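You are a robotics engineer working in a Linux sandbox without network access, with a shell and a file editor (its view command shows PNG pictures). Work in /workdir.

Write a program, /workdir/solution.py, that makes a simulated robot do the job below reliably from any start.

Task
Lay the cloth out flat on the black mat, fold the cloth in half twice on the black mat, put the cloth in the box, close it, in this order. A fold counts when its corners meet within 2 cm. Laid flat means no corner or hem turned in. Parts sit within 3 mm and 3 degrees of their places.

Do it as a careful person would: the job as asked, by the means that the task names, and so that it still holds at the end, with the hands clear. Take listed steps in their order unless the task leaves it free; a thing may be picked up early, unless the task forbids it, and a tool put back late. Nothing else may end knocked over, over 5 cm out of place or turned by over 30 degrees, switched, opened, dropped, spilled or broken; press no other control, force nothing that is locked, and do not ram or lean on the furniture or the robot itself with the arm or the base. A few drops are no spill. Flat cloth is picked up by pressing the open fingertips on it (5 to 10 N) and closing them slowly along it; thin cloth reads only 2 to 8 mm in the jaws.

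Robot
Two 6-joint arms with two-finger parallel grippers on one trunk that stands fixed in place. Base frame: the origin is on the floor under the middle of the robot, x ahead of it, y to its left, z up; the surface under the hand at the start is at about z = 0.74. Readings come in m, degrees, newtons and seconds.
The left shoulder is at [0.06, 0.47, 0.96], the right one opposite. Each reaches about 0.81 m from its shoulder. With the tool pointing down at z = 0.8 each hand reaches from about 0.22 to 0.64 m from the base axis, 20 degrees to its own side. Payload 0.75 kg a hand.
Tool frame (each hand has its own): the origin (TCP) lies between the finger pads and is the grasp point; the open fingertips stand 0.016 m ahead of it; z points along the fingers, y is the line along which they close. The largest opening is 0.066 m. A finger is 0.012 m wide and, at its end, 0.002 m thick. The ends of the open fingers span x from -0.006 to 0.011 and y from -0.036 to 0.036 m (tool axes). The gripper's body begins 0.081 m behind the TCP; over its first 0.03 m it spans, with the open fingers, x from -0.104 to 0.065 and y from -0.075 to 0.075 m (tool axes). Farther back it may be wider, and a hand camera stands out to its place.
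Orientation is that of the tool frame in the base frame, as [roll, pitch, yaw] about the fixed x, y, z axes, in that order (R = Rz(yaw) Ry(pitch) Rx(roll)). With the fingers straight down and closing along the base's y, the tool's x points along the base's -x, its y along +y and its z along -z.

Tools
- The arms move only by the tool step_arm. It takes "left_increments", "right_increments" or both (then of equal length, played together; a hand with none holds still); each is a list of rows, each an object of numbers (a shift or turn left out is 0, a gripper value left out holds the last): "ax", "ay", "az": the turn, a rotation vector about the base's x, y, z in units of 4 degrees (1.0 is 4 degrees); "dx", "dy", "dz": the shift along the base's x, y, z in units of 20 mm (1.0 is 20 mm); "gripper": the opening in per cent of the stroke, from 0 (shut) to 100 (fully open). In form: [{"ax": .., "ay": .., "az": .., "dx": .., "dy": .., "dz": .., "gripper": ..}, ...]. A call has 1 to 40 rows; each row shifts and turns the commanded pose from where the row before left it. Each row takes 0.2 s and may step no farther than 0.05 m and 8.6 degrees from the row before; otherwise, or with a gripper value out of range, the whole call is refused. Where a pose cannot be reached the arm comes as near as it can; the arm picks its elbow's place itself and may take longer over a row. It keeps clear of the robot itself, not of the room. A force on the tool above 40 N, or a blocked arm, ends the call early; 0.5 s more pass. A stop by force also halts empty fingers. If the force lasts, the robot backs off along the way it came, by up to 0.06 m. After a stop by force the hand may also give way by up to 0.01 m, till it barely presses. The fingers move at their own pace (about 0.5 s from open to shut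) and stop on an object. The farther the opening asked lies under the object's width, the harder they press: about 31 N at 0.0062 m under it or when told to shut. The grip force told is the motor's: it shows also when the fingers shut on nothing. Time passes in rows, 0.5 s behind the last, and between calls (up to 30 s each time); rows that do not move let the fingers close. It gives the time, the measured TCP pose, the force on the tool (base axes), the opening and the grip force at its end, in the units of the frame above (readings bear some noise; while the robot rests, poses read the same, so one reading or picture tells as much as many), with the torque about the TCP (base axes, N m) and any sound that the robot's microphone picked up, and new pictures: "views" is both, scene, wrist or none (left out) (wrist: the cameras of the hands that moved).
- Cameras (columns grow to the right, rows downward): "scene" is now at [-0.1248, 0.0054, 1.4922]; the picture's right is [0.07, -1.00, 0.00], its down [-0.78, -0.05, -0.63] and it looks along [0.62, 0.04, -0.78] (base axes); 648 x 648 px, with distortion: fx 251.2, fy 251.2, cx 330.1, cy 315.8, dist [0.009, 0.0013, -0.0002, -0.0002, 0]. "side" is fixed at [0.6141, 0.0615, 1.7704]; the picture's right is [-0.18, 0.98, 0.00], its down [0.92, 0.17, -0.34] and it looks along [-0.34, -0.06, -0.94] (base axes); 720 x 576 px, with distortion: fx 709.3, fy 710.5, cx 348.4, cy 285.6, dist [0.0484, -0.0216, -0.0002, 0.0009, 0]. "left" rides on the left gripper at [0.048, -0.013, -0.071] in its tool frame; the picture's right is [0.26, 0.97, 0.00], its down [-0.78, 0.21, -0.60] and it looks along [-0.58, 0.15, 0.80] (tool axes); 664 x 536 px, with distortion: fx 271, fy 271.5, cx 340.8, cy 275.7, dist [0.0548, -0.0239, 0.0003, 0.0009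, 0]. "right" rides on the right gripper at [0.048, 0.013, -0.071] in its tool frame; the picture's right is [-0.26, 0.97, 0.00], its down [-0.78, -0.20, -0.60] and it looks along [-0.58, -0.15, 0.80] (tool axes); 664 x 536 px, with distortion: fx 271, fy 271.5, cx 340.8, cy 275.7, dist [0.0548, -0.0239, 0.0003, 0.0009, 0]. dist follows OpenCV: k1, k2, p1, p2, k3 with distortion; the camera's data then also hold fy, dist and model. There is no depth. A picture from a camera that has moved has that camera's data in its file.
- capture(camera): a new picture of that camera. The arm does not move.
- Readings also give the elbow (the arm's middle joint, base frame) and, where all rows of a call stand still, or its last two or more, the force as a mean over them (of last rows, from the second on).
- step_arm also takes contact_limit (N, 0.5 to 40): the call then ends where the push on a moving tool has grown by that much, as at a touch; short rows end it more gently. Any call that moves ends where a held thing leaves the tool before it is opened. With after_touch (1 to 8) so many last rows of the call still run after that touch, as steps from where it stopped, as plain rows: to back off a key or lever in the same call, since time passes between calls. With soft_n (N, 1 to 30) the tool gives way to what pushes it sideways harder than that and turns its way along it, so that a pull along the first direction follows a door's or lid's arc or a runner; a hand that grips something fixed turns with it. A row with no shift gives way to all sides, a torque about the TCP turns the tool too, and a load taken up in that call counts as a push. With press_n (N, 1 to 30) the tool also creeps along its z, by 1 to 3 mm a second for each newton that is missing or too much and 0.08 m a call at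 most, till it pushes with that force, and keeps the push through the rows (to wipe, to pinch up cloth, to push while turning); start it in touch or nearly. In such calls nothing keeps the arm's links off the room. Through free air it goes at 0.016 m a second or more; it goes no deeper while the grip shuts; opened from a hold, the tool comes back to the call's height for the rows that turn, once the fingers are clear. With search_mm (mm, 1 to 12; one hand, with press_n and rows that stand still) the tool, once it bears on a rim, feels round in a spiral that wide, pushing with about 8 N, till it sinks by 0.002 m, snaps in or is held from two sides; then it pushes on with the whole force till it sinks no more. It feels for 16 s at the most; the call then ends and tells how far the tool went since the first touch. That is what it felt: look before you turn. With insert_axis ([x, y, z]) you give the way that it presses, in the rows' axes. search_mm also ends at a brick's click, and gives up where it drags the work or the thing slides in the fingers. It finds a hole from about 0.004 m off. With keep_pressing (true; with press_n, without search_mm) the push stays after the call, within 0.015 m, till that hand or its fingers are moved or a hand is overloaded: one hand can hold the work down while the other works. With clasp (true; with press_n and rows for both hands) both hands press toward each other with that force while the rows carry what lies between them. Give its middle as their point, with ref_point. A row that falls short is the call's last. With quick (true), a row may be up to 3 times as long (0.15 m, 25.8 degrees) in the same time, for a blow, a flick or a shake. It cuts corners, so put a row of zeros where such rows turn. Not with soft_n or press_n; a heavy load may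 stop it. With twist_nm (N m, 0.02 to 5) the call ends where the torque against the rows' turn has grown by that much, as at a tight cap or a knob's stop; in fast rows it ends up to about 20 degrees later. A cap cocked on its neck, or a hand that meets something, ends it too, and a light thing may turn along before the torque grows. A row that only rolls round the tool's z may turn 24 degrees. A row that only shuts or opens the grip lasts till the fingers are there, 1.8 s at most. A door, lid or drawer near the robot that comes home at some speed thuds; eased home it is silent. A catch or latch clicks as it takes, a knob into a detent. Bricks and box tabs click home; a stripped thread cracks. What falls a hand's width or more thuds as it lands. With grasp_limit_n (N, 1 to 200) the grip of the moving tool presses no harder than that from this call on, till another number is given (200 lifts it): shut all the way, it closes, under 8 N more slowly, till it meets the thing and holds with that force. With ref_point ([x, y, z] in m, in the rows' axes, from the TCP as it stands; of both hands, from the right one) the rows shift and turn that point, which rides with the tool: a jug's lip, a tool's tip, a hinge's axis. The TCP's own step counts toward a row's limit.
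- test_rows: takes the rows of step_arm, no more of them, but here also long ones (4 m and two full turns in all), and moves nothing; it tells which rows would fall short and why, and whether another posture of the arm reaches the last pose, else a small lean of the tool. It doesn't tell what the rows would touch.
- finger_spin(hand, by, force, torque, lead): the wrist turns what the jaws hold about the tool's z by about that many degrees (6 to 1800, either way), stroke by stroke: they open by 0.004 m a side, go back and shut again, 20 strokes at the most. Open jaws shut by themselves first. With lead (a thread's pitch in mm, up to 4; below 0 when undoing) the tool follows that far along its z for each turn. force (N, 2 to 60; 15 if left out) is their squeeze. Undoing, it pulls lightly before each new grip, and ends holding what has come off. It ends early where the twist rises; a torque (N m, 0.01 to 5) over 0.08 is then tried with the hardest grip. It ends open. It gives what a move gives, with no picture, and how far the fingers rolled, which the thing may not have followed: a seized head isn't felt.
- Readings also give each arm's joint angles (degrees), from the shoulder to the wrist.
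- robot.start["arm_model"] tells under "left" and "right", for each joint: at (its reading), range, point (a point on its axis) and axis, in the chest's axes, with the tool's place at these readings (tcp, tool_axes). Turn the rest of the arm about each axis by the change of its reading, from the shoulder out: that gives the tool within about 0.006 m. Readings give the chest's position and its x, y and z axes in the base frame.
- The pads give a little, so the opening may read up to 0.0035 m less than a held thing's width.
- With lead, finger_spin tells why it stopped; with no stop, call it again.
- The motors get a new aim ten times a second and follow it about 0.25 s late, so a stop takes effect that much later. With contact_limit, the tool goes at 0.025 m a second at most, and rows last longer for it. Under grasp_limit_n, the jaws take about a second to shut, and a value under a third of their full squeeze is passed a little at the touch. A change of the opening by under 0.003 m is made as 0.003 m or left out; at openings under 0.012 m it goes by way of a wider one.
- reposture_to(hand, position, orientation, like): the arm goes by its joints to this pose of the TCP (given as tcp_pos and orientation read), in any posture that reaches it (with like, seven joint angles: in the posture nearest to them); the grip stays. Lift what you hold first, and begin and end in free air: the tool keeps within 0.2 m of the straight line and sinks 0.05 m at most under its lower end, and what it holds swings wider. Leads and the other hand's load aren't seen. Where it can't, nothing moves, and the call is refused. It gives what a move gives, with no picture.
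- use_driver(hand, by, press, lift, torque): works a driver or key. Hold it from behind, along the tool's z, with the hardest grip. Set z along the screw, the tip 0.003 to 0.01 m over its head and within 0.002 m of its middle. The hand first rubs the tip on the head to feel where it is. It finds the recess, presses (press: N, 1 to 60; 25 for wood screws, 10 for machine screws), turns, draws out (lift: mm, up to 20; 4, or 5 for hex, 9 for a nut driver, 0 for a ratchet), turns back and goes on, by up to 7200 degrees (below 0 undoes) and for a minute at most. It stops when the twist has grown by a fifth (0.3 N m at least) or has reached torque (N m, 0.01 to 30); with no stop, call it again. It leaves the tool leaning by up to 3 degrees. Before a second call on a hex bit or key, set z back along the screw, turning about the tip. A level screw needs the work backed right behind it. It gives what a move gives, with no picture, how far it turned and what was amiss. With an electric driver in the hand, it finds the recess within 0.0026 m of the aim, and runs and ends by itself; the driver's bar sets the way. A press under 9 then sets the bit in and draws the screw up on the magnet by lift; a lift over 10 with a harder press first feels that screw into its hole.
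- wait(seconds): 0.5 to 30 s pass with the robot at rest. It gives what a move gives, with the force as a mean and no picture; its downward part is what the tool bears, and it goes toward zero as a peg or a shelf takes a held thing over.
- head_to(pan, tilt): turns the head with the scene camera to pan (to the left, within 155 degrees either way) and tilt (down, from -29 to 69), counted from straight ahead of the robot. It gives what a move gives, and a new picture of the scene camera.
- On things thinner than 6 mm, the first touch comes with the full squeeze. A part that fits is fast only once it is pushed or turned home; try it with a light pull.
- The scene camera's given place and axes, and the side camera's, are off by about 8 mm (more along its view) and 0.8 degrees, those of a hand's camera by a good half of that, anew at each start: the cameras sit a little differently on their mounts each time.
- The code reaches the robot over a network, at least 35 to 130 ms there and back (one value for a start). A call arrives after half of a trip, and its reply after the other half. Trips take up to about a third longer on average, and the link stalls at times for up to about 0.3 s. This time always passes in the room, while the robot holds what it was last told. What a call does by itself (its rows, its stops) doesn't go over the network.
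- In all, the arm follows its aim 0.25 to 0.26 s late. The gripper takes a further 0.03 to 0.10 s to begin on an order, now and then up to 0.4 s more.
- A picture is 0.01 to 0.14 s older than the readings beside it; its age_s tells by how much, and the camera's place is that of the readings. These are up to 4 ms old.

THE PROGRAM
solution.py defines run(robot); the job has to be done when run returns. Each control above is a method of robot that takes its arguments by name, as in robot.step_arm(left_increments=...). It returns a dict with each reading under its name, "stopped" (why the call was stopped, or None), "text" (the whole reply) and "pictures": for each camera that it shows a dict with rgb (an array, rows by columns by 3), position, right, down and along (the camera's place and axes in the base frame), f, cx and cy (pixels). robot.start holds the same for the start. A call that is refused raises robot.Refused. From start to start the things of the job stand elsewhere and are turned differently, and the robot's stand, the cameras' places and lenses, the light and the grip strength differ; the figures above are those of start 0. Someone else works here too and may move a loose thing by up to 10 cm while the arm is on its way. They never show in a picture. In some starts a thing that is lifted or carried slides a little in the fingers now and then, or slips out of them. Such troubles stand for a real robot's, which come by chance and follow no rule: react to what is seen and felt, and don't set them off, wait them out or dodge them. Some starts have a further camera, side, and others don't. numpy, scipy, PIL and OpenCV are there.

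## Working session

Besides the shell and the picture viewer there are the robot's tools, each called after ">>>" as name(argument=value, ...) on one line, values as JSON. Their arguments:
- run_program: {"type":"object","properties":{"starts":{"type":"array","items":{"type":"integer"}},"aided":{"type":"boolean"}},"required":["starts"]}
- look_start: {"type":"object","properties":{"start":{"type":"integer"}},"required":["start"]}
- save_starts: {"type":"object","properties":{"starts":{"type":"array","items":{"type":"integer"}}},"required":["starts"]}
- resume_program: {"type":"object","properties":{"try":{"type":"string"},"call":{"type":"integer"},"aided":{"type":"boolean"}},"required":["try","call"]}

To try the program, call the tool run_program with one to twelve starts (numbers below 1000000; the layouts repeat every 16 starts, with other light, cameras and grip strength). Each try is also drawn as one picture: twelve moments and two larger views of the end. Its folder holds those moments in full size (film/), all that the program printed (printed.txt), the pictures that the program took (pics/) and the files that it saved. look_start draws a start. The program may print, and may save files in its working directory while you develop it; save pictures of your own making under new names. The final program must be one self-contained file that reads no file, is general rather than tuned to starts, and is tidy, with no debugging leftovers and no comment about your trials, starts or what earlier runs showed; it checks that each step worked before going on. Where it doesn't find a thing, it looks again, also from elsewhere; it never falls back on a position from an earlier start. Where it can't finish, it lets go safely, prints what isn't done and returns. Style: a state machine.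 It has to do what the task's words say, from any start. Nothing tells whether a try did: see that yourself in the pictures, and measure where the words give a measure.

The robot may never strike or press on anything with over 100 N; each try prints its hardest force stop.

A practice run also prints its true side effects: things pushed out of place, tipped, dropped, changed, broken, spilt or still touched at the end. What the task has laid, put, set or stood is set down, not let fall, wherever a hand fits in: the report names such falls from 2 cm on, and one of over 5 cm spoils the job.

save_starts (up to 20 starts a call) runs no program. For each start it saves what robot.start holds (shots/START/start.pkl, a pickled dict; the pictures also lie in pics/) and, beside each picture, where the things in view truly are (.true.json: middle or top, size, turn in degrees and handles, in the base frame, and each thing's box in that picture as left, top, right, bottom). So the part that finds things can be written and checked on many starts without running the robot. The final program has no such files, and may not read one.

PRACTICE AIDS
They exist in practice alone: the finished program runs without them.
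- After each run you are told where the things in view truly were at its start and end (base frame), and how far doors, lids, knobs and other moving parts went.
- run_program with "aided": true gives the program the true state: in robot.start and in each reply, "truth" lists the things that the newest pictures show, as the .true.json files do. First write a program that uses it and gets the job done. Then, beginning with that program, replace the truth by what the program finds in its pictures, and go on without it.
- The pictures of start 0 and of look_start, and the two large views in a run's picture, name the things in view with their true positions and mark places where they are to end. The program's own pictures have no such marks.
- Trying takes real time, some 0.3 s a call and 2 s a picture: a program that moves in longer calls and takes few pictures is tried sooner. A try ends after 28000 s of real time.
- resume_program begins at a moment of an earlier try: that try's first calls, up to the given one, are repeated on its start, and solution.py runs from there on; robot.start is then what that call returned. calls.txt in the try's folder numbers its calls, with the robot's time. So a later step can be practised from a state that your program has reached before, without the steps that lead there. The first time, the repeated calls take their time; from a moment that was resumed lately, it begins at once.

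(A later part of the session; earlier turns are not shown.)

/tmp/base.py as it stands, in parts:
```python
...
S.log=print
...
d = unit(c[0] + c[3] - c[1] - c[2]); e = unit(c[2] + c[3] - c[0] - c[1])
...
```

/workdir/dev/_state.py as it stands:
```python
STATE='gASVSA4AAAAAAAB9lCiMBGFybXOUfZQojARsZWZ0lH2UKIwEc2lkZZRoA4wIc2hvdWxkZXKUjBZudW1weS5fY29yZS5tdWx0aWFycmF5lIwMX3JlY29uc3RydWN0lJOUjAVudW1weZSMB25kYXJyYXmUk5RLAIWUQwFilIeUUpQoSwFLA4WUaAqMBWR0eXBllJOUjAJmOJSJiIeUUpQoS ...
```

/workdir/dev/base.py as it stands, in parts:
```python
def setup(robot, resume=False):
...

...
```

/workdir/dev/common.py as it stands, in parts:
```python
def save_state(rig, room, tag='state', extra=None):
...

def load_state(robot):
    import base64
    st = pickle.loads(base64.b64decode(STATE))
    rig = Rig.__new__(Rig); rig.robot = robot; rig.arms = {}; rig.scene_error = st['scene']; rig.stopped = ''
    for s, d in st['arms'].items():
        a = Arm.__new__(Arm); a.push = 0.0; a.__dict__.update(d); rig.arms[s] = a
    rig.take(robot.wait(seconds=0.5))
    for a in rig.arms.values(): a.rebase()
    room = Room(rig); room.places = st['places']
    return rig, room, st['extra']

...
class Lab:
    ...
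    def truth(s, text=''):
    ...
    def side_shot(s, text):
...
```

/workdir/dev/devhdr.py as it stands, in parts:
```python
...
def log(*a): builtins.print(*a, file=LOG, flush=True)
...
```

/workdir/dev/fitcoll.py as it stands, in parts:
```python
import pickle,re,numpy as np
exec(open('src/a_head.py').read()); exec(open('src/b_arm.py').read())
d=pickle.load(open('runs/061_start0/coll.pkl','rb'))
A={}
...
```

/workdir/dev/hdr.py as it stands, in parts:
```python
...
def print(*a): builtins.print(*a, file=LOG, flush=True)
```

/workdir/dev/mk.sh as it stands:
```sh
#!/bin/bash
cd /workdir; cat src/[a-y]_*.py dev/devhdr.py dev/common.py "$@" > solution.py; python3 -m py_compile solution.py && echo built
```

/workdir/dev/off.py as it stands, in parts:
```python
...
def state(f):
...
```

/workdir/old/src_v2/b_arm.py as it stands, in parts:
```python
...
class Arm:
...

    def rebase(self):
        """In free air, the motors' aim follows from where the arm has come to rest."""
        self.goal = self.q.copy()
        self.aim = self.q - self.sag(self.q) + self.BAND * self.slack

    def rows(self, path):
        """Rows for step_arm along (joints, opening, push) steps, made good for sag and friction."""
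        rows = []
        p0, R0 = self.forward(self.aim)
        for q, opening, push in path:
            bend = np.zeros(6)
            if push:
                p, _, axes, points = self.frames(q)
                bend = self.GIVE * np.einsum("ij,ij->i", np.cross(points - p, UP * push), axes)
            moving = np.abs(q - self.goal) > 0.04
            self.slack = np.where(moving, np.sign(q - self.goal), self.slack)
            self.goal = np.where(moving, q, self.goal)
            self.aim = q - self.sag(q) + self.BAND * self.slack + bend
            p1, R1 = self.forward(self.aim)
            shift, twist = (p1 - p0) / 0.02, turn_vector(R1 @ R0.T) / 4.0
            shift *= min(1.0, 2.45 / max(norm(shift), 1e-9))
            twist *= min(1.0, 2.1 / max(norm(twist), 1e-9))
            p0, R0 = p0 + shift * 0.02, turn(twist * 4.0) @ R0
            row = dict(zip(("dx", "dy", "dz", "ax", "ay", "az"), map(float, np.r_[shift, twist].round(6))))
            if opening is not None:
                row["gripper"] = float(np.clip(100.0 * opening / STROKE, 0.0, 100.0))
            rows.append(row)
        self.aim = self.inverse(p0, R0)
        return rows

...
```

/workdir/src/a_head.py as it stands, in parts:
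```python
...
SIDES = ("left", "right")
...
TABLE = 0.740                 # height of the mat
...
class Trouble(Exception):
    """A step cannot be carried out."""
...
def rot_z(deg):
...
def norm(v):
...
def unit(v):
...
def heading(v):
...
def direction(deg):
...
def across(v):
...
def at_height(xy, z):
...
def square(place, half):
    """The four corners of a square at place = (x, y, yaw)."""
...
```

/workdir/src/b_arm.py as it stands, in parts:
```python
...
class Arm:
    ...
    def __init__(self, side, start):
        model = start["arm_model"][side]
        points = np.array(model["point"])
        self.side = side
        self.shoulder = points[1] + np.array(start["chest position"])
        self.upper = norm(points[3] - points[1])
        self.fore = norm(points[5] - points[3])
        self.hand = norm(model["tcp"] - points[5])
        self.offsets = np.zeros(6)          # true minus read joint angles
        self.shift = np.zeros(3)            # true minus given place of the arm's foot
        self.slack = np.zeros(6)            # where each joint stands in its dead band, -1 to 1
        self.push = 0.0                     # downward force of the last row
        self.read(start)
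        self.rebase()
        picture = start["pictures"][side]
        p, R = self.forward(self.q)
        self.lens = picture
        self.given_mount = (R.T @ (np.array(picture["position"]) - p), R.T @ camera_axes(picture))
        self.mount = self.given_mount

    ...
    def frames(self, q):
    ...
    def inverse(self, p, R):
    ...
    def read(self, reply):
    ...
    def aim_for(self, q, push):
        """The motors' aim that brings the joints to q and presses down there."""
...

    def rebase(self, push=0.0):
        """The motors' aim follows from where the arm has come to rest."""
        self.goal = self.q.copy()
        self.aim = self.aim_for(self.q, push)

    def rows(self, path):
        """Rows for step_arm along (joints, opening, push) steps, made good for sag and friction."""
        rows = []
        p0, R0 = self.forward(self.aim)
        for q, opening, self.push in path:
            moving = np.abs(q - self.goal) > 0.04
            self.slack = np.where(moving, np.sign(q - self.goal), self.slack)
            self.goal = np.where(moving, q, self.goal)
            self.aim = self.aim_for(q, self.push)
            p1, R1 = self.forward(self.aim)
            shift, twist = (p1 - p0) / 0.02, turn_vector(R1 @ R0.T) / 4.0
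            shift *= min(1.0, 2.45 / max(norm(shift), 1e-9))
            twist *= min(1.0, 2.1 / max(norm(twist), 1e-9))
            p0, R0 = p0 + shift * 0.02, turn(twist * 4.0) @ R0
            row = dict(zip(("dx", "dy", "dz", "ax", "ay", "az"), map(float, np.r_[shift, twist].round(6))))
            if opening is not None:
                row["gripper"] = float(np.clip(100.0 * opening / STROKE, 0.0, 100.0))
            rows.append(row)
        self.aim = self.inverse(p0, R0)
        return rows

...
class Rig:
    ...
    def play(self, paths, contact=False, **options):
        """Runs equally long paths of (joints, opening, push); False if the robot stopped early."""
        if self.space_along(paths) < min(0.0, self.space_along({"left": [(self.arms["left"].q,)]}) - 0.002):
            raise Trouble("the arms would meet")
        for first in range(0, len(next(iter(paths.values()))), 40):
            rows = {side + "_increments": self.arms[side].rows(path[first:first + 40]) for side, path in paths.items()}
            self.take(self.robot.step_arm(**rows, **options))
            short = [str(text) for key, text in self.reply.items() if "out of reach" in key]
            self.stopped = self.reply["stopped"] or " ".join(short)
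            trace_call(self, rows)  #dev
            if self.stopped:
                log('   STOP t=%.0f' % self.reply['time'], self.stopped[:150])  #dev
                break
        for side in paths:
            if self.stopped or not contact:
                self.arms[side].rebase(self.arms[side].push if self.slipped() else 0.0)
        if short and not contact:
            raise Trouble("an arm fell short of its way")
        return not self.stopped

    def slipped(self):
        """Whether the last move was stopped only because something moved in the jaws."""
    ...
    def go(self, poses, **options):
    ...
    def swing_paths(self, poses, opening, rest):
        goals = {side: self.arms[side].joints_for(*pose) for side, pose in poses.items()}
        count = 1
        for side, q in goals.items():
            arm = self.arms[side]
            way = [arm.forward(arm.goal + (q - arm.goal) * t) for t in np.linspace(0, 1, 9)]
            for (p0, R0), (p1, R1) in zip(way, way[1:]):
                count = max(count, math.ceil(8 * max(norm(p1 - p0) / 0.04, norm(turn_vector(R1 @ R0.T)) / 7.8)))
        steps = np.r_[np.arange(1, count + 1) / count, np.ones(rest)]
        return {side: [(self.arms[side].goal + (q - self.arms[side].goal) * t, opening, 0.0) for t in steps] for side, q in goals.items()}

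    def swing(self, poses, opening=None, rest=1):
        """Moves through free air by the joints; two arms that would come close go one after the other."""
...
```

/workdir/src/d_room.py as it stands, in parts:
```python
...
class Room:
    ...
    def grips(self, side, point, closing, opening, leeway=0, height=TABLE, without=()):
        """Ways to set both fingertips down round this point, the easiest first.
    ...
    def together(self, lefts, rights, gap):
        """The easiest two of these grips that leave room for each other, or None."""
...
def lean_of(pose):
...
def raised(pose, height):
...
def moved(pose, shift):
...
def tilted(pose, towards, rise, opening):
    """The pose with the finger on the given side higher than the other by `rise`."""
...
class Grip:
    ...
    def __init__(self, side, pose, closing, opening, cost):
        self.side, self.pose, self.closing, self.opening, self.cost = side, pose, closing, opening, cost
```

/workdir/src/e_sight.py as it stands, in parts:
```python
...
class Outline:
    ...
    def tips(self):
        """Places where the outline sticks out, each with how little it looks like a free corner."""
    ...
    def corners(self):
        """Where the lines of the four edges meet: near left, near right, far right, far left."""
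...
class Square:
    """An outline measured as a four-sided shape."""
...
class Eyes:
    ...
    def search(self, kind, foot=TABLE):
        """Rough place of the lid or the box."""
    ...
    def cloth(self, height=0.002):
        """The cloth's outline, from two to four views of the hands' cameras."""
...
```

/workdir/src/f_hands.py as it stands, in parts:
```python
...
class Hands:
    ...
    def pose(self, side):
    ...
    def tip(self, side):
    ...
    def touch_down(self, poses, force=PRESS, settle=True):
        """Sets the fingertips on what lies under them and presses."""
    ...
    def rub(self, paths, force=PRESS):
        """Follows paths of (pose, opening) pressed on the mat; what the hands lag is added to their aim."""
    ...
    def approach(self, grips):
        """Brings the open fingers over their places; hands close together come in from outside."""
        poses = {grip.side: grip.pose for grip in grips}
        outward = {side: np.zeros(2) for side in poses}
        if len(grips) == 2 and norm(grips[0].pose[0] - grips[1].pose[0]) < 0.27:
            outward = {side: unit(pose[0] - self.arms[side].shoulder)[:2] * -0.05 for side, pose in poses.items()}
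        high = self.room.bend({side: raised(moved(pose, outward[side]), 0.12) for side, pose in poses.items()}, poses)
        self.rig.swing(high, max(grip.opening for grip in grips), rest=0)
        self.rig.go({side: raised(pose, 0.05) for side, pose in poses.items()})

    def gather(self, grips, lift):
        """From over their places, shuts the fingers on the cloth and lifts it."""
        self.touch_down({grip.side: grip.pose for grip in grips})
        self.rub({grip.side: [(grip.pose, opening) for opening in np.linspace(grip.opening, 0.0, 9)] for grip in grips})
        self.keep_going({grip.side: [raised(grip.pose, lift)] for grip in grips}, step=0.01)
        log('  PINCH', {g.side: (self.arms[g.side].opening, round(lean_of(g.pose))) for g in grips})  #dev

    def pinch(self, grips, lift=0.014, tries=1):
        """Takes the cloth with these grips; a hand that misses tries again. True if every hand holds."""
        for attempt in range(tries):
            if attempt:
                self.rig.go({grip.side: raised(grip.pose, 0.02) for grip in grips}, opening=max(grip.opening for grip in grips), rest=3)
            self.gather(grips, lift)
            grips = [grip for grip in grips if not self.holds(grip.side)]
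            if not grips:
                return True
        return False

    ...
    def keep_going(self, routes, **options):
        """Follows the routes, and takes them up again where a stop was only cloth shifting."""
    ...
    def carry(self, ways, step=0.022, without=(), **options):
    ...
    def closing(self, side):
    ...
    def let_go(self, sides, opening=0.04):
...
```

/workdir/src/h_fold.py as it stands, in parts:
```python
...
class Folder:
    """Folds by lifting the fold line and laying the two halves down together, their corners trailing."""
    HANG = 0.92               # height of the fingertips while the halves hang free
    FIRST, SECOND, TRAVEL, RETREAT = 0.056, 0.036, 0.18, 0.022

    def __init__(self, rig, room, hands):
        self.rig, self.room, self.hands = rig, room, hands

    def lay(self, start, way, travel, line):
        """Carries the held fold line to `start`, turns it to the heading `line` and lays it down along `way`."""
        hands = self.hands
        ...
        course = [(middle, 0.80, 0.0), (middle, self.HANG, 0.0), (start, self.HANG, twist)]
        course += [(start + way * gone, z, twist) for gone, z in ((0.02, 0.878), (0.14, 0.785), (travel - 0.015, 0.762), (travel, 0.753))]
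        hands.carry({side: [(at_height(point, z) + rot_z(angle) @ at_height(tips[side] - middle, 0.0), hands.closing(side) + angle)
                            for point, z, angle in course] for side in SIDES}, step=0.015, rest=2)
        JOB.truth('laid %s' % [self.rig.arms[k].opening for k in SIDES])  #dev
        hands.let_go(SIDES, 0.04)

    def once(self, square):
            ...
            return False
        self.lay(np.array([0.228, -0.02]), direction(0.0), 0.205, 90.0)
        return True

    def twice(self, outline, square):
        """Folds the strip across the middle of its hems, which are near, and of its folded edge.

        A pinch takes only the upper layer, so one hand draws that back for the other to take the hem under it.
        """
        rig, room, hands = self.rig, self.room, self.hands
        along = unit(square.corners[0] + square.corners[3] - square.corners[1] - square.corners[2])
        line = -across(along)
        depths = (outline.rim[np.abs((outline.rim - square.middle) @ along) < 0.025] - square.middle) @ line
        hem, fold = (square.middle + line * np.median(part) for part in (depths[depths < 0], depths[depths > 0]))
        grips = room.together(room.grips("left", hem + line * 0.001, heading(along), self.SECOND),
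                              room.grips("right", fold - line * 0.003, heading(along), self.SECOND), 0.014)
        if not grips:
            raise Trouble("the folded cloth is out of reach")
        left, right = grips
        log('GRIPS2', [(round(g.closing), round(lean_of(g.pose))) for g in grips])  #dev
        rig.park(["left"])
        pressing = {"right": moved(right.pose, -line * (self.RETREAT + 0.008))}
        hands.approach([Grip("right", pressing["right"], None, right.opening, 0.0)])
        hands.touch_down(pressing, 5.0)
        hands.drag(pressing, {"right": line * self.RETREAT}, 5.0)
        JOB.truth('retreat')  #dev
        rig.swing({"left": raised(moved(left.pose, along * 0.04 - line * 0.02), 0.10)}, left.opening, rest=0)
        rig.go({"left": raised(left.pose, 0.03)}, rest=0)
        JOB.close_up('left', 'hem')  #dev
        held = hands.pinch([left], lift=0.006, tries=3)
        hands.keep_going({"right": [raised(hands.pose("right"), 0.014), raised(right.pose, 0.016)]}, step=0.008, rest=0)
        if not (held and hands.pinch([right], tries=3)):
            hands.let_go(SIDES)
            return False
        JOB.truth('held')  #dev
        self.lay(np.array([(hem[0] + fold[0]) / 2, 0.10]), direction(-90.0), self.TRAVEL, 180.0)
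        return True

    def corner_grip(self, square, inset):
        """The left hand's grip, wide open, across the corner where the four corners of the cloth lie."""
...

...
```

```bash
cd /workdir; cat > dev/fitcoll2.py <<'E'
exec(open('dev/fitcoll.py').read().split("if __name__")[0])
allp=hit+free; nh=len(hit)
P=[np.array([x[k][0] for x in allp]) for k in (0,1)]; R=[np.array([x[k][1] for x in allp]) for k in (0,1)]
J=[np.array([A[s].frames(A[s].inverse(*x[k]))[3][2:4] for x in allp]) for k,s in enumerate(SIDES)]
def model(x):
    return np.array([(x[0],y,x[1],x[2]) for y in np.linspace(-x[3],x[3],5)]+[(a,0,x[4],x[5]) for a in (x[6],x[6]/2)]+[(x[7],0,x[8],x[9])]
      +[(x[10],0,z,x[11]) for z in (-0.13,-0.165,-0.2)]+[(0,y,z,r) for y in (-x[12],x[12]) for z,r in ((-0.045,x[13]),(-0.005,x[14]))]), x[15]
x0=np.array([0,-0.085,0.033,0.05,-0.118,0.033,-0.08,0.045,-0.076,0.024,0,0.036,0.024,0.030,0.021,0.042])
def gaps(x):
    B,fr=model(x); out=[]
    for k in (0,1):
        c=P[k][:,None]+np.einsum('nij,bj->nbi',R[k],B[:,:3]); t=np.linspace(0,1,7)[None,:,None]
        out.append(np.concatenate([c,J[k][:,:1]*(1-t)+J[k][:,1:]*t],1))
    r=np.r_[B[:,3],np.full(7,fr)]
    return (np.linalg.norm(out[0][:,:,None]-out[1][:,None],axis=-1)-r[:,None]-r[None]).min((1,2))
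def err(x):
    g=gaps(x)*1000; e=g[:nh]+2; return np.r_[np.where(e>0,2*e,e),np.minimum(g[nh:],0),(x-x0)*150]
x=least_squares(err,x0,x_scale=0.01,loss='soft_l1',f_scale=4).x
print(x.round(3)); g=gaps(x)*1000; print(np.percentile(g[:nh],[0,5,25,50,75,95,100]).round(),np.percentile(g[nh:],[0,5,25,50,75,95,100]).round())
E
python3 dev/fitcoll2.py
```

```text
[-0.013 -0.085  0.008  0.07  -0.077  0.011 -0.105  0.065 -0.03   0.013
  0.003  0.041  0.045  0.009  0.008  0.039]
[-34. -16.  -7.  -2.   3.  13.  30.] [-32. -13.  -5.   0.   6.  13.  19.]
```

```bash
cd /workdir; cat dev/off.py | head -30; cat > dev/t_geo.py <<'E'
exec(open('dev/off.py').read())
E
sed -n 1,12p dev/sh4.py
```

```text
import sys,glob,os,pickle,io,builtins
src=''.join(open(f).read() for f in sorted(glob.glob('/workdir/src/[a-y]_*.py')))
exec(src)
np.set_printoptions(precision=4, suppress=True, linewidth=170)
log=print
def mkview(d):
    v=View.__new__(View); v.__dict__.update(d); return v
def load(f):
    d=pickle.load(open(f,'rb')); d['views']=[mkview(v) for v in d['views']]; return d
def thing(r, n):
    t = [t for t in r.get('truth', []) if t['name'] == n]
    return t[0] if t else None
def state(f):
    st=pickle.load(open(f,'rb')); rig=Rig.__new__(Rig); rig.arms={}; rig.scene_error=st['scene']; rig.stopped=None
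    for s,d in st['arms'].items():
        a=Arm.__new__(Arm); a.__dict__.update(d); rig.arms[s]=a
    room=Room(rig); room.places=st['places']; return rig,room
_c=open('/workdir/dev/common.py').read()
exec(_c[_c.index('def topview'):_c.index('SHOTS = []')]); exec(_c[_c.index('def mosaic'):_c.index('class Lab')])
def grid(ims,cols,out='/workdir/view/m.png'):
    ims=list(ims)
    while len(ims)%cols: ims.append(np.zeros_like(ims[0]))
    cv2.imwrite(out,np.vstack([np.hstack(ims[i:i+cols]) for i in range(0,len(ims),cols)]))
"""sh4.py W PATTERN RUNPREFIX... : mosaics of the snaps whose text matches, one row per start"""
import sys,re
sys.path.insert(0,'/workdir/dev')
exec(open('/workdir/dev/off.py').read())
W=int(sys.argv[1]); pat=sys.argv[2]; rows=[]
for r in sys.argv[3:]:
    for d in sorted(glob.glob('/workdir/runs/%s*'%r),key=lambda d:int(d.split('start')[1])):
        I=[]
        for f in sorted(glob.glob(d+'/snap*.pkl')):
            s=load(f)
            if not re.search(pat,s['text']) or not s['truth'] or len(s['views'])<2: continue
            oc=np.array(s['truth']['own_corners']); c=np.array(s['truth']['centre'][:2])
```

```bash
cd /workdir; cat > dev/t_geo.py <<'E'
exec(open('dev/off.py').read())
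rig,room=state('runs/059_start13/f1.pkl')
for x in (0.255,0.275,0.30):
  for y in (0.02,-0.02,-0.06,-0.10):
    for name,l,r in (('C+loop',((x+0.008,y+0.014),0,0.03),((x+0.152,y),90,0.05)),('C+C',((x+0.008,y+0.014),0,0.03),((x+0.15,y+0.014),0,0.03))):
        g=room.together(room.grips('left',np.array(l[0]),l[1],l[2]),room.grips('right',np.array(r[0]),r[1],r[2]),0.013)
        print(x,y,name,g and [(round(k.closing),round(lean_of(k.pose)),k.pose[1][:2,2].round(1).tolist()) for k in g])
E
python3 dev/t_geo.py
```

```text
0.255 0.02 C+loop None
0.255 0.02 C+C [(0, 24, [0.0, -0.4]), (180, 18, [0.0, 0.3])]
0.255 -0.02 C+loop [(0, 24, [-0.0, -0.4]), (90, 0, [0.0, 0.0])]
0.255 -0.02 C+C [(0, 24, [-0.0, -0.4]), (180, 18, [0.0, 0.3])]
0.255 -0.06 C+loop [(0, 0, [0.0, -0.0]), (90, 12, [-0.2, 0.0])]
0.255 -0.06 C+C [(0, 24, [0.0, -0.4]), (180, 18, [0.0, 0.3])]
0.255 -0.1 C+loop [(0, 12, [-0.0, -0.2]), (90, 12, [-0.2, 0.0])]
0.255 -0.1 C+C [(0, 24, [-0.0, -0.4]), (180, 18, [0.0, 0.3])]
0.275 0.02 C+loop None
0.275 0.02 C+C [(0, 24, [0.0, -0.4]), (180, 18, [0.0, 0.3])]
0.275 -0.02 C+loop [(0, 24, [0.0, -0.4]), (90, 0, [0.0, 0.0])]
0.275 -0.02 C+C [(0, 24, [0.0, -0.4]), (180, 18, [0.0, 0.3])]
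0.275 -0.06 C+loop [(0, 18, [0.0, -0.3]), (90, 6, [-0.1, 0.0])]
0.275 -0.06 C+C [(0, 24, [0.0, -0.4]), (180, 18, [0.0, 0.3])]
0.275 -0.1 C+loop [(0, 12, [0.0, -0.2]), (90, 12, [-0.2, 0.0])]
0.275 -0.1 C+C [(0, 24, [0.0, -0.4]), (180, 18, [0.0, 0.3])]
0.3 0.02 C+loop None
0.3 0.02 C+C [(0, 18, [0.0, -0.3]), (180, 24, [0.0, 0.4])]
0.3 -0.02 C+loop [(0, 36, [0.0, -0.6]), (90, 12, [0.2, 0.0])]
0.3 -0.02 C+C [(0, 24, [0.0, -0.4]), (180, 18, [0.0, 0.3])]
0.3 -0.06 C+loop [(0, 24, [-0.0, -0.4]), (90, 0, [0.0, 0.0])]
0.3 -0.06 C+C [(0, 24, [-0.0, -0.4]), (180, 18, [0.0, 0.3])]
0.3 -0.1 C+loop [(0, 18, [0.0, -0.3]), (90, 6, [-0.1, 0.0])]
0.3 -0.1 C+C [(0, 24, [0.0, -0.4]), (180, 18, [0.0, 0.3])]
```

```bash
cd /workdir; cp -r src old/src_v4; python3 - <<'E'
import re
p='src/b_arm.py'; s=open(p).read()
s=s.replace("self.arms[side].rebase(self.arms[side].push if self.slipped() else 0.0)","self.arms[side].rebase()")
s=s.replace('''    def rebase(self, push=0.0):
        """The motors' aim follows from where the arm has come to rest."""
        self.goal = self.q.copy()
        self.aim = self.aim_for(self.q, push)''','''    def rebase(self):
        """The motors' aim follows from where the arm has come to rest."""
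        self.goal = self.q.copy()
        self.aim = self.aim_for(self.q, 0.0)''')
s=s.replace("        self.push = 0.0                     # downward force of the last row\n","")
s=s.replace("for q, opening, self.push in path:","for q, opening, push in path:").replace("self.aim = self.aim_for(q, self.push)","self.aim = self.aim_for(q, push)")
open(p,'w').write(s)
p='src/d_room.py'; s=open(p).read()
s=s.replace('''        self.side, self.pose, self.closing, self.opening, self.cost = side, pose, closing, opening, cost
''','''        self.side, self.pose, self.closing, self.opening, self.cost = side, pose, closing, opening, cost
        self.inward = None        # for a grip over an edge: towards the finger that rests on the cloth

    def closed_to(self, opening):
        """The pose at this opening; over an edge, the inner finger stays and the outer one sweeps the mat."""
        if self.inward is None:
            return self.pose
        return tilted(moved(self.pose, self.inward * (self.opening - opening) / 2), self.inward, 0.003, opening)
''')
open(p,'w').write(s)
p='src/f_hands.py'; s=open(p).read()
s=s.replace('''        self.touch_down({grip.side: grip.pose for grip in grips})
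        self.rub({grip.side: [(grip.pose, opening) for opening in np.linspace(grip.opening, 0.0, 9)] for grip in grips})
        self.keep_going({grip.side: [raised(grip.pose, lift)] for grip in grips}, step=0.01)
''','''        self.touch_down({grip.side: grip.closed_to(grip.opening) for grip in grips})
        for grip in grips:
            if grip.inward is not None:
                self.rub({grip.side: [(grip.closed_to(opening), opening) for opening in np.linspace(grip.opening, 0.0, 9)]})
        still = {grip.side: [(self.arms[grip.side].goal, grip.opening * share, self.PRESS) for share in np.linspace(0.85, 0.0, 7)]
                 for grip in grips if grip.inward is None}
        if still:
            self.rig.play({side: path + path[-1:] * 2 for side, path in still.items()}, contact=True)
        self.keep_going({grip.side: [raised(grip.closed_to(0.0), lift)] for grip in grips}, step=0.01)
''')
open(p,'w').write(s)
E
sed -i 's/a.push = 0.0; //' dev/common.py
cat > dev/mkm.sh <<'E'
#!/bin/bash
# mkm.sh "RUN:TAG RUN:TAG" files...
cd /workdir; list=$1; shift
python3 - <<P
import base64,pickle,re
S={}
for it in "$list".split():
    run,tag=it.split(':'); b=open('runs/%s/%s.pkl'%(run,tag),'rb').read(); t=pickle.loads(b)['t']; S[it]=(t,base64.b64encode(b).decode())
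    print(it,[l.split()[0] for l in open('runs/%s/calls.txt'%run) if re.search(r'\b%s\b'%re.escape('%.1f'%t),l[:60])])
open('dev/_state.py','w').write('STATES=%r\n'%S)
P
dev/mk.sh dev/_state.py "$@"
E
chmod +x dev/mkm.sh
python3 - <<'E'
p='/workdir/dev/common.py'; s=open(p).read()
s=s.replace("    st = pickle.loads(base64.b64decode(STATE))\n","    global WHICH\n    WHICH = min(STATES, key=lambda k: abs(STATES[k][0] - robot.start['time'])); log('STATE', WHICH, robot.start['time'])\n    st = pickle.loads(base64.b64decode(STATES[WHICH][1]))\n")
open(p,'w').write(s)
E
for s in 0 1 3 4 5 6 7 9 10 12 13 24; do echo -n "$s: "; grep -E "SAVED (flat|f1)" runs/059_start$s/log.txt | tr '\n' ' '; grep -E "TRUTH look.*fold1" runs/059_start$s/log.txt | cut -c1-220; echo; done | grep -v '^$'
```

```text
0: SAVED flat time 475.2 SAVED f1 time 513.2 TRUTH look 12 fold1 t=513 open 0.49 top 0.754 sides [315, 9, 309, 6] max 318 [[0.303, -0.177, 0.743], [0.304, -0.168, 0.744], [0.305, 0.141, 0.742], [0.31, 0.138, 0.741]]
1: 
3: SAVED flat time 289.6 SAVED f1 time 344.5 TRUTH look 6 fold1 t=344 open 0.51 top 0.761 sides [313, 24, 315, 16] max 317 [[0.292, -0.183, 0.745], [0.315, -0.186, 0.741], [0.304, 0.129, 0.741], [0.299, 0.13, 0.756]]
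4: SAVED flat time 329.9 SAVED f1 time 371.1 TRUTH look 9 fold1 t=371 open 0.48 top 0.78 sides [313, 23, 300, 5] max 314 [[0.291, -0.175, 0.741], [0.309, -0.161, 0.745], [0.302, 0.139, 0.741], [0.297, 0.138, 0.741]]
5: SAVED flat time 410.0 SAVED f1 time 449.0 TRUTH look 9 fold1 t=449 open 0.51 top 0.759 sides [31, 296, 41, 306] max 329 [[0.309, 0.142, 0.746], [0.315, -0.154, 0.742], [0.29, -0.186, 0.748], [0.288, 0.12, 0.751]]
6: 
7: SAVED flat time 398.7 SAVED f1 time 437.8 TRUTH look 11 fold1 t=438 open 0.5 top 0.76 sides [311, 21, 305, 36] max 315 [[0.295, -0.174, 0.741], [0.313, -0.179, 0.75], [0.279, 0.124, 0.744], [0.313, 0.136, 0.741]]
9: SAVED flat time 413.0 SAVED f1 time 453.9 TRUTH look 11 fold1 t=454 open 0.49 top 0.763 sides [312, 24, 314, 32] max 331 [[0.31, 0.15, 0.745], [0.294, 0.132, 0.741], [0.319, -0.181, 0.742], [0.293, -0.162, 0.741]]
10: SAVED flat time 353.9 SAVED f1 time 396.4 TRUTH look 9 fold1 t=396 open 0.51 top 0.758 sides [24, 309, 22, 313] max 321 [[0.293, 0.138, 0.746], [0.288, -0.171, 0.751], [0.305, -0.183, 0.743], [0.314, 0.13, 0.753]]
12: 
13: SAVED flat time 340.8 SAVED f1 time 381.0 TRUTH look 8 fold1 t=381 open 0.51 top 0.755 sides [7, 314, 5, 312] max 316 [[0.292, 0.131, 0.741], [0.296, -0.183, 0.741], [0.291, -0.185, 0.742], [0.286, 0.127, 0.742]]
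24: SAVED flat time 296.1 SAVED f1 time 340.6 TRUTH look 7 fold1 t=341 open 0.49 top 0.774 sides [315, 7, 311, 7] max 317 [[0.295, -0.18, 0.741], [0.293, -0.175, 0.745], [0.301, 0.136, 0.758], [0.304, 0.135, 0.752]]
```

```bash
cd /workdir; python3 - <<'E'
p='src/h_fold.py'; s=open(p).read()
a=s.index("    def twice("); b=s.index("    def corner_grip(")
s=s[:a]+'''    def twice(self, outline, square):
        """Folds the strip across the middle of its hems, which are near, and of its folded edge.

        A pinch takes only the upper layer, so the hems are taken over their edge, just behind the fold line.
        """
        room, hands = self.room, self.hands
        along = unit(square.corners[0] + square.corners[3] - square.corners[1] - square.corners[2])
        line = -across(along)
        depths = (outline.rim[np.abs((outline.rim - square.middle) @ along) < 0.025] - square.middle) @ line
        hem, fold = (square.middle + line * np.median(part) for part in (depths[depths < 0], depths[depths > 0]))
        opening = self.BITE + 0.008
        lefts = room.grips("left", hem + line * (self.BITE - opening / 2) + along * self.BEHIND, heading(line), opening)
        if self.BOTH:
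            rights = room.grips("right", fold - line * (self.BITE - opening / 2) + along * self.BEHIND, heading(line), opening)
        else:
            rights = room.grips("right", fold - line * 0.006, heading(along), self.SECOND)
        grips = room.together(lefts, rights, 0.013)
        if not grips:
            raise Trouble("the folded cloth is out of reach")
        grips[0].inward = line
        if self.BOTH:
            grips[1].inward = -line
        log('GRIPS2', [(round(g.closing), round(lean_of(g.pose))) for g in grips])  #dev
        hands.approach(grips)
        if not hands.pinch(grips, tries=3):
            hands.let_go(SIDES)
            return False
        JOB.tips('held', SIDES)  #dev
        self.lay(np.array([(hem[0] + fold[0]) / 2, 0.10]), direction(-90.0), self.COURSE2, 180.0)
        return True

'''+s[b:]
s=s.replace("FIRST, SECOND, TRAVEL, RETREAT = 0.056, 0.036, 0.18, 0.022","""FIRST, SECOND, BITE, BEHIND, BOTH = 0.052, 0.052, 0.022, 0.014, False
    COURSE1 = ((0.02, 0.878), (0.14, 0.785), (0.19, 0.762), (0.205, 0.753))
    COURSE2 = ((0.01, 0.892), (0.065, 0.878), (0.155, 0.80), (0.185, 0.765), (0.20, 0.753))""")
s=s.replace("def lay(self, start, way, travel, line):","def lay(self, start, way, descent, line):")
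s=s.replace("for gone, z in ((0.02, 0.878), (0.14, 0.785), (travel - 0.015, 0.762), (travel, 0.753))]","for gone, z in descent]")
s=s.replace("direction(0.0), 0.205, 90.0)","direction(0.0), self.COURSE1, 90.0)")
s=s.replace('''        hands.carry({side: [(at_height(point, z) + rot_z(angle) @ at_height(tips[side] - middle, 0.0), hands.closing(side) + angle)
                            for point, z, angle in course] for side in SIDES}, step=0.015, rest=2)
''','''        ways = {side: [(at_height(point, z) + rot_z(angle) @ at_height(tips[side] - middle, 0.0), hands.closing(side) + angle)
                       for point, z, angle in course] for side in SIDES}
        hands.carry({side: points[:3] for side, points in ways.items()}, step=0.015, rest=2)
        JOB.truth('hang %s' % [hands.tip(k).round(3).tolist() for k in SIDES]); JOB.side_shot('hang')  #dev
        hands.carry({side: points[3:] for side, points in ways.items()}, step=0.015, rest=2)
''')
s=s.replace("JOB.truth('laid %s' % [self.rig.arms[k].opening for k in SIDES])","JOB.truth('laid %s' % [(hands.tip(k).round(3).tolist(), self.rig.arms[k].opening) for k in SIDES])")
open(p,'w').write(s)
E
cat >> dev/base.py <<'E'

import traceback
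def guard(f, *a):
    try: return f(*a)
    except Trouble as e:
        log('TROUBLE', f.__name__, e); H.let_go(SIDES)

def look(text):
    L.text = text; o = E.cloth(); sq = Square(o); return o, sq

def spread4(text):
    oc = L.oc; k = np.argsort(oc[:, 2]); m = oc[:, :2].mean(0)
    log('RESULT', text, 'max %.0f' % (1000 * max(norm(a - b) for a in oc for b in oc)), ' '.join('c%d(%.0f,%.0f,%.0f)' % (i, *(1000 * (oc[i, :2] - m)), 1000 * (oc[i, 2] - TABLE)) for i in range(4)), 'top', L.t and L.t['top_z'], 'open', L.t and L.t['lies_open'])
E
cat > dev/e39.py <<'E'
def run(robot):
    setup(robot, True)
    o, sq = look('fold1')
    if guard(F.twice, o, sq): o, sq = look('fold2'); spread4('fold2'); save_state(rig, room, 'f2')
E
dev/mkm.sh "059_start13:f1 059_start24:f1 059_start0:f1" dev/base.py dev/e39.py
```

```text
059_start13:f1 ['262', '263']
059_start24:f1 ['217']
059_start0:f1 ['360']
built
```

>>> resume_program(try="059_start13", call=263, aided=true)

```text
start 13: the program ran to its end; ended at 446 s after 41 calls; force stops 0; side effects: none; picture: runs/062_start13/film.png
truly, at the start (base frame, m): cloth middle [0.499, -0.037, 0.764], its own corners [[0.409, 0.034, 0.741], [0.478, -0.05, 0.741], [0.505, -0.149, 0.741], [0.538, 0.042, 0.741]], 21% lying open; black mat top [0.533, -0.02, 0.74], turned -90.0 degrees; box top [0.517, 0.269, 0.744], turned -167.0 degrees; cloth box middle [0.517, 0.269, 0.77], turned -167.0 degrees; box lid middle [0.633, -0.274, 0.759], turned 101.0 degrees
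truly, at the end (base frame, m): cloth middle [0.383, -0.024, 0.749], its own corners [[0.429, 0.095, 0.741], [0.399, 0.069, 0.741], [0.275, 0.006, 0.753], [0.257, -0.009, 0.741]], 33% lying open; black mat top [0.533, -0.02, 0.74], turned -90.0 degrees; box top [0.401, 0.377, 0.744], turned -167.0 degrees; cloth box middle [0.401, 0.377, 0.77], turned -167.0 degrees; box lid middle [0.353, -0.469, 0.759], turned 89.0 degrees
```

>>> resume_program(try="059_start24", call=217, aided=true)

```text
start 24: the program ran to its end; ended at 405 s after 41 calls; force stops 0; side effects: none; picture: runs/063_start24/film.png
truly, at the start (base frame, m): cloth middle [0.515, 0.004, 0.765], its own corners [[0.417, 0.065, 0.741], [0.496, -0.016, 0.741], [0.524, -0.073, 0.741], [0.528, 0.066, 0.741]], 20% lying open; black mat top [0.533, -0.02, 0.74], turned -90.0 degrees; box top [0.467, 0.376, 0.744], turned -169.0 degrees; cloth box middle [0.467, 0.376, 0.77], turned -169.0 degrees; box lid middle [0.484, -0.312, 0.759], turned 31.0 degrees
truly, at the end (base frame, m): cloth middle [0.388, -0.02, 0.752], its own corners [[0.36, 0.075, 0.75], [0.319, 0.042, 0.741], [0.289, 0.025, 0.743], [0.432, 0.073, 0.761]], 28% lying open; black mat top [0.533, -0.02, 0.74], turned -90.0 degrees; box top [0.467, 0.376, 0.744], turned -169.0 degrees; cloth box middle [0.467, 0.376, 0.77], turned -169.0 degrees; box lid middle [0.36, -0.47, 0.759], turned 0.0 degrees
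```

```bash
cd /workdir; ls -d runs/06*; for d in runs/06[2-9]*; do stat -c '%w %y' $d/log.txt; grep -vE "^TRUTH look" $d/log.txt | cut -c1-330; done
```

```text
runs/060_start0
runs/061_start0
runs/062_start13
runs/063_start24
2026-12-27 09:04:34.948369502 +0000 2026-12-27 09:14:31.758602056 +0000
STATE 059_start13:f1 381.0
SQUARE [312. 161. 304. 159.] skew 4 share 0.506 ragged 7 blunt [ 7. 12.  4.  4.]
GRIPS2 [(1, 30), (91, 6)]
  PINCH {'left': (0.0019, 30), 'right': (0.0019, 6)}
TRUTH held {'left': [0.3092, -0.0062, 0.7511], 'right': [0.434, -0.0246, 0.7451]} t=414 open 0.47 top 0.762 sides [6, 312, 6, 302] max 312 [[0.294, 0.129, 0.741], [0.298, -0.183, 0.741], [0.296, -0.178, 0.743], [0.296, 0.124, 0.743]]
TRUTH hang [[0.305, 0.099, 0.923], [0.434, 0.104, 0.93]] t=421 open 0.16 top 0.94 sides [155, 39, 104, 59] max 155 [[0.411, 0.099, 0.741], [0.399, 0.062, 0.741], [0.302, 0.075, 0.777], [0.276, 0.111, 0.816]]
TRUTH laid [([0.305, -0.101, 0.758], 0.0019), ([0.43, -0.1, 0.75], 0.0019)] t=429 open 0.31 top 0.782 sides [200, 38, 140, 26] max 200 [[0.429, 0.093, 0.741], [0.399, 0.069, 0.741], [0.275, 0.006, 0.753], [0.257, -0.009, 0.741]]
SQUARE [142. 399. 288. 186.] skew 147 share 0.333 ragged 76 blunt [  1.  11. 202.   1.]
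RESULT fold2 max 201 c0(89,55,1) c1(59,29,1) c2(-65,-34,13) c3(-83,-49,1) top 0.776 open 0.33
SAVED f2 time 445.4
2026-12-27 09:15:34.188397308 +0000 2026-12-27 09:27:04.174892656 +0000
STATE 059_start24:f1 340.6
SQUARE [325. 149. 301. 164.] skew 15 share 0.503 ragged 15 blunt [13. 15.  2.  2.]
GRIPS2 [(-4, 30), (86, 0)]
  PINCH {'left': (0.0024, 30), 'right': (0.0027, 0)}
TRUTH held {'left': [0.3078, -0.0019, 0.7558], 'right': [0.4251, -0.0274, 0.7486]} t=374 open 0.44 top 0.766 sides [302, 11, 289, 2] max 302 [[0.303, -0.176, 0.741], [0.303, -0.166, 0.745], [0.312, 0.123, 0.759], [0.312, 0.125, 0.758]]
TRUTH hang [[0.297, 0.098, 0.921], [0.42, 0.104, 0.93]] t=381 open 0.14 top 0.938 sides [54, 31, 91, 162] max 162 [[0.377, 0.079, 0.741], [0.354, 0.082, 0.761], [0.284, 0.12, 0.805], [0.43, 0.09, 0.741]]
TRUTH laid [([0.3, -0.098, 0.756], 0.0011), ([0.416, -0.096, 0.754], 0.0027)] t=388 open 0.27 top 0.78 sides [73, 53, 32, 150] max 150 [[0.36, 0.075, 0.75], [0.319, 0.042, 0.741], [0.291, 0.026, 0.744], [0.432, 0.075, 0.76]]
SQUARE [169. 131. 199. 185.] skew 24 share 0.275 ragged 33 blunt [34.  2. 11. 14.]
RESULT fold2 max 152 c0(10,21,10) c1(-31,-12,1) c2(-61,-29,3) c3(82,19,21) top 0.778 open 0.28
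SAVED f2 time 404.6
```

```bash
cd /workdir; cat dev/sh.py; python3 dev/sh3.py 380 0:5 062 063; grep -A12 "touch_down" runs/062_start13/trace.txt | tail -14 | cut -c1-230
```

```text
import sys,glob,cv2,numpy as np
run=sys.argv[1]; cols=int(sys.argv[2]); w=int(sys.argv[3]); sel=eval('np.s_[%s]'%sys.argv[4]) if len(sys.argv)>4 else slice(None)
f=sorted(glob.glob('/workdir/runs/%s/shot*.png'%run),key=lambda x:int(x.split('shot')[-1][:-4]))[sel]
ims=[cv2.imread(x) for x in f]; h=int(w*ims[0].shape[0]/ims[0].shape[1]); out=[]
for im in ims:
    s=min(w/im.shape[1],h/im.shape[0]); im=cv2.resize(im,None,fx=s,fy=s,interpolation=cv2.INTER_AREA if s<1 else cv2.INTER_CUBIC); c=np.zeros((h,w,3),np.uint8); c[:im.shape[0],:im.shape[1]]=im[:h,:w]; out.append(c)
while len(out)%cols: out.append(np.zeros_like(out[0]))
cv2.imwrite('/workdir/view/m.png',np.vstack([np.hstack(out[i:i+cols]) for i in range(0,len(out),cols)])); print(len(f))
2 5
400.5 4 follow<go<touch_down<gather<pinch<twice l [ 0.295 -0.01   0.749] o0.0522 f[-2.  6.  6.] r [ 0.439 -0.021  0.744] o0.0522 f[-1. -1.  3.] 
401.5 2 touch_down<gather<pinch<twice<guard l [ 0.296 -0.01   0.749] o0.0518 f[-2.  6. 13.] r [ 0.439 -0.022  0.743] o0.0522 f[ 2.  0. 14.] 
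402.9 4 rub<gather<pinch<twice<guard l [ 0.29  -0.01   0.747] o0.0155 f[-5. -2. 11.] 
404.3 4 rub<gather<pinch<twice<guard l [ 0.307 -0.012  0.748] o0.0019 f[-13.  11.  21.] 
405.3 2 rub<gather<pinch<twice<guard l [ 0.313 -0.009  0.748] o0.0019 f[ -1. -10.   7.] 
412.7 9 gather<pinch<twice<guard r [ 0.437 -0.02   0.744] o0.0089 f[ 5.  6. 16.] 
414.4 3 follow<keep_going<gather<pinch<twice<guard l [ 0.309 -0.006  0.751] o0.0019 f[ 3. -5. -4.] r [ 0.434 -0.025  0.745] o0.0019 f[ 2.  2. -3.] 
421.3 25 follow<keep_going<carry<lay<twice<guard l [0.305 0.099 0.923] o0.0019 f[ 4. -7. -0.] r [0.434 0.104 0.93 ] o0.0019 f[-6. -8. -1.] 
428.8 26 follow<keep_going<carry<lay<twice<guard l [ 0.305 -0.101  0.758] o0.0019 f[0. 0. 2.] r [ 0.43 -0.1   0.75] o0.0019 f[ 6.  7. -1.] 
430.9 4 let_go<lay<twice<guard l [ 0.305 -0.1    0.755] o0.0400 f[-1.  2.  2.] r [ 0.43  -0.104  0.75 ] o0.0400 f[ 2.  2. -2.] 
432.8 6 follow<keep_going<lift_off<let_go<lay<twice l [ 0.304 -0.102  0.851] o0.0400 f[-0.  1. -4.] r [ 0.431 -0.103  0.846] o0.0400 f[ 2.  1. -3.] 
436.0 13 swing<park<lookouts<cloth<look r [ 0.308 -0.419  1.008] o0.0000 f[6. 1. 2.] 
440.4 19 swing<park<lookouts<cloth<look l [0.307 0.419 1.009] o0.0000 f[ 6. -3.  1.] 
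443.9 13 swing<views_from<cloth<look l [0.264 0.089 1.058] o0.0000 f[-3.  5. -2.] r [ 0.26  -0.135  1.054] o0.0000 f[-3. -5. -2.] 
```

View /workdir/view/m.png

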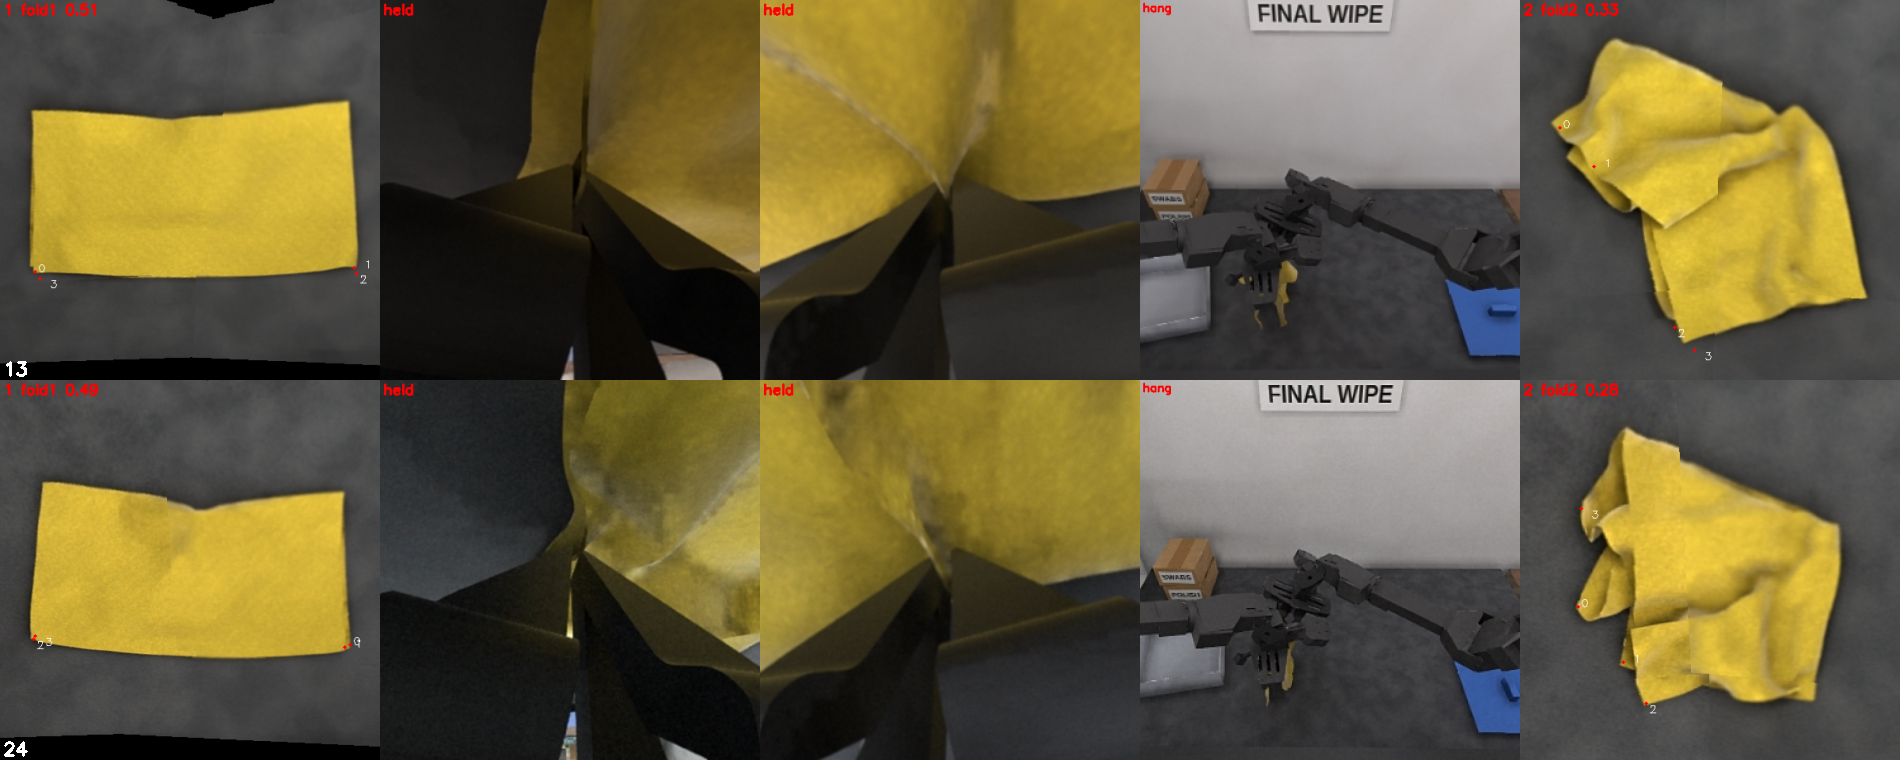

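```bash
cd /workdir; python3 - <<'E'
p='src/b_arm.py'; s=open(p).read()
s=s.replace('''        return {side: [(self.arms[side].goal + (q - self.arms[side].goal) * t, opening, 0.0) for t in steps] for side, q in goals.items()}''',
'''        openings = opening if isinstance(opening, dict) else dict.fromkeys(goals, opening)
        return {side: [(self.arms[side].goal + (q - self.arms[side].goal) * t, openings[side], 0.0) for t in steps] for side, q in goals.items()}''')
open(p,'w').write(s)
p='src/f_hands.py'; s=open(p).read()
s=s.replace("self.rig.swing(high, max(grip.opening for grip in grips), rest=0)","self.rig.swing(high, {grip.side: grip.opening for grip in grips}, rest=0)")
s=s.replace("for share in np.linspace(0.85, 0.0, 7)]","for share in (0.8, 0.55, 0.3, 0.0)]").replace("self.rig.play({side: path + path[-1:] * 2 for side, path in still.items()}, contact=True)","self.rig.play(still, contact=True)")
s=s.replace("self.rig.go({grip.side: raised(grip.pose, 0.02) for grip in grips}, opening=max(grip.opening for grip in grips), rest=3)","self.rig.swing({grip.side: raised(grip.pose, 0.02) for grip in grips}, {grip.side: grip.opening for grip in grips}, rest=3)")
open(p,'w').write(s)
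E
dev/mkm.sh "059_start13:f1 059_start24:f1 059_start0:f1" dev/base.py dev/e39.py
cat > dev/res <<'E'
#!/bin/bash
cd /workdir; for r in "$@"; do for d in runs/${r}_*; do echo "== $d"; grep -vE "^TRUTH look|^STATE|^SAVED" $d/log.txt | cut -c1-${W:-250}; done; done
E
chmod +x dev/res
```

```text
059_start13:f1 ['262', '263']
059_start24:f1 ['217']
059_start0:f1 ['360']
built
```

>>> resume_program(try="059_start13", call=263, aided=true)

```text
start 13: the program ran to its end; ended at 445 s after 43 calls; force stops 0; side effects: none; picture: runs/064_start13/film.png
truly, at the start (base frame, m): cloth middle [0.499, -0.037, 0.764], its own corners [[0.409, 0.034, 0.741], [0.478, -0.05, 0.741], [0.505, -0.149, 0.741], [0.538, 0.042, 0.741]], 21% lying open; black mat top [0.533, -0.02, 0.74], turned -90.0 degrees; box top [0.517, 0.269, 0.744], turned -167.0 degrees; cloth box middle [0.517, 0.269, 0.77], turned -167.0 degrees; box lid middle [0.633, -0.274, 0.759], turned 101.0 degrees
truly, at the end (base frame, m): cloth middle [0.391, -0.012, 0.751], its own corners [[0.432, 0.089, 0.741], [0.363, 0.074, 0.741], [0.306, 0.049, 0.75], [0.281, 0.012, 0.741]], 33% lying open; black mat top [0.533, -0.02, 0.74], turned -90.0 degrees; box top [0.401, 0.377, 0.744], turned -167.0 degrees; cloth box middle [0.401, 0.377, 0.77], turned -167.0 degrees; box lid middle [0.353, -0.469, 0.759], turned 89.0 degrees
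```

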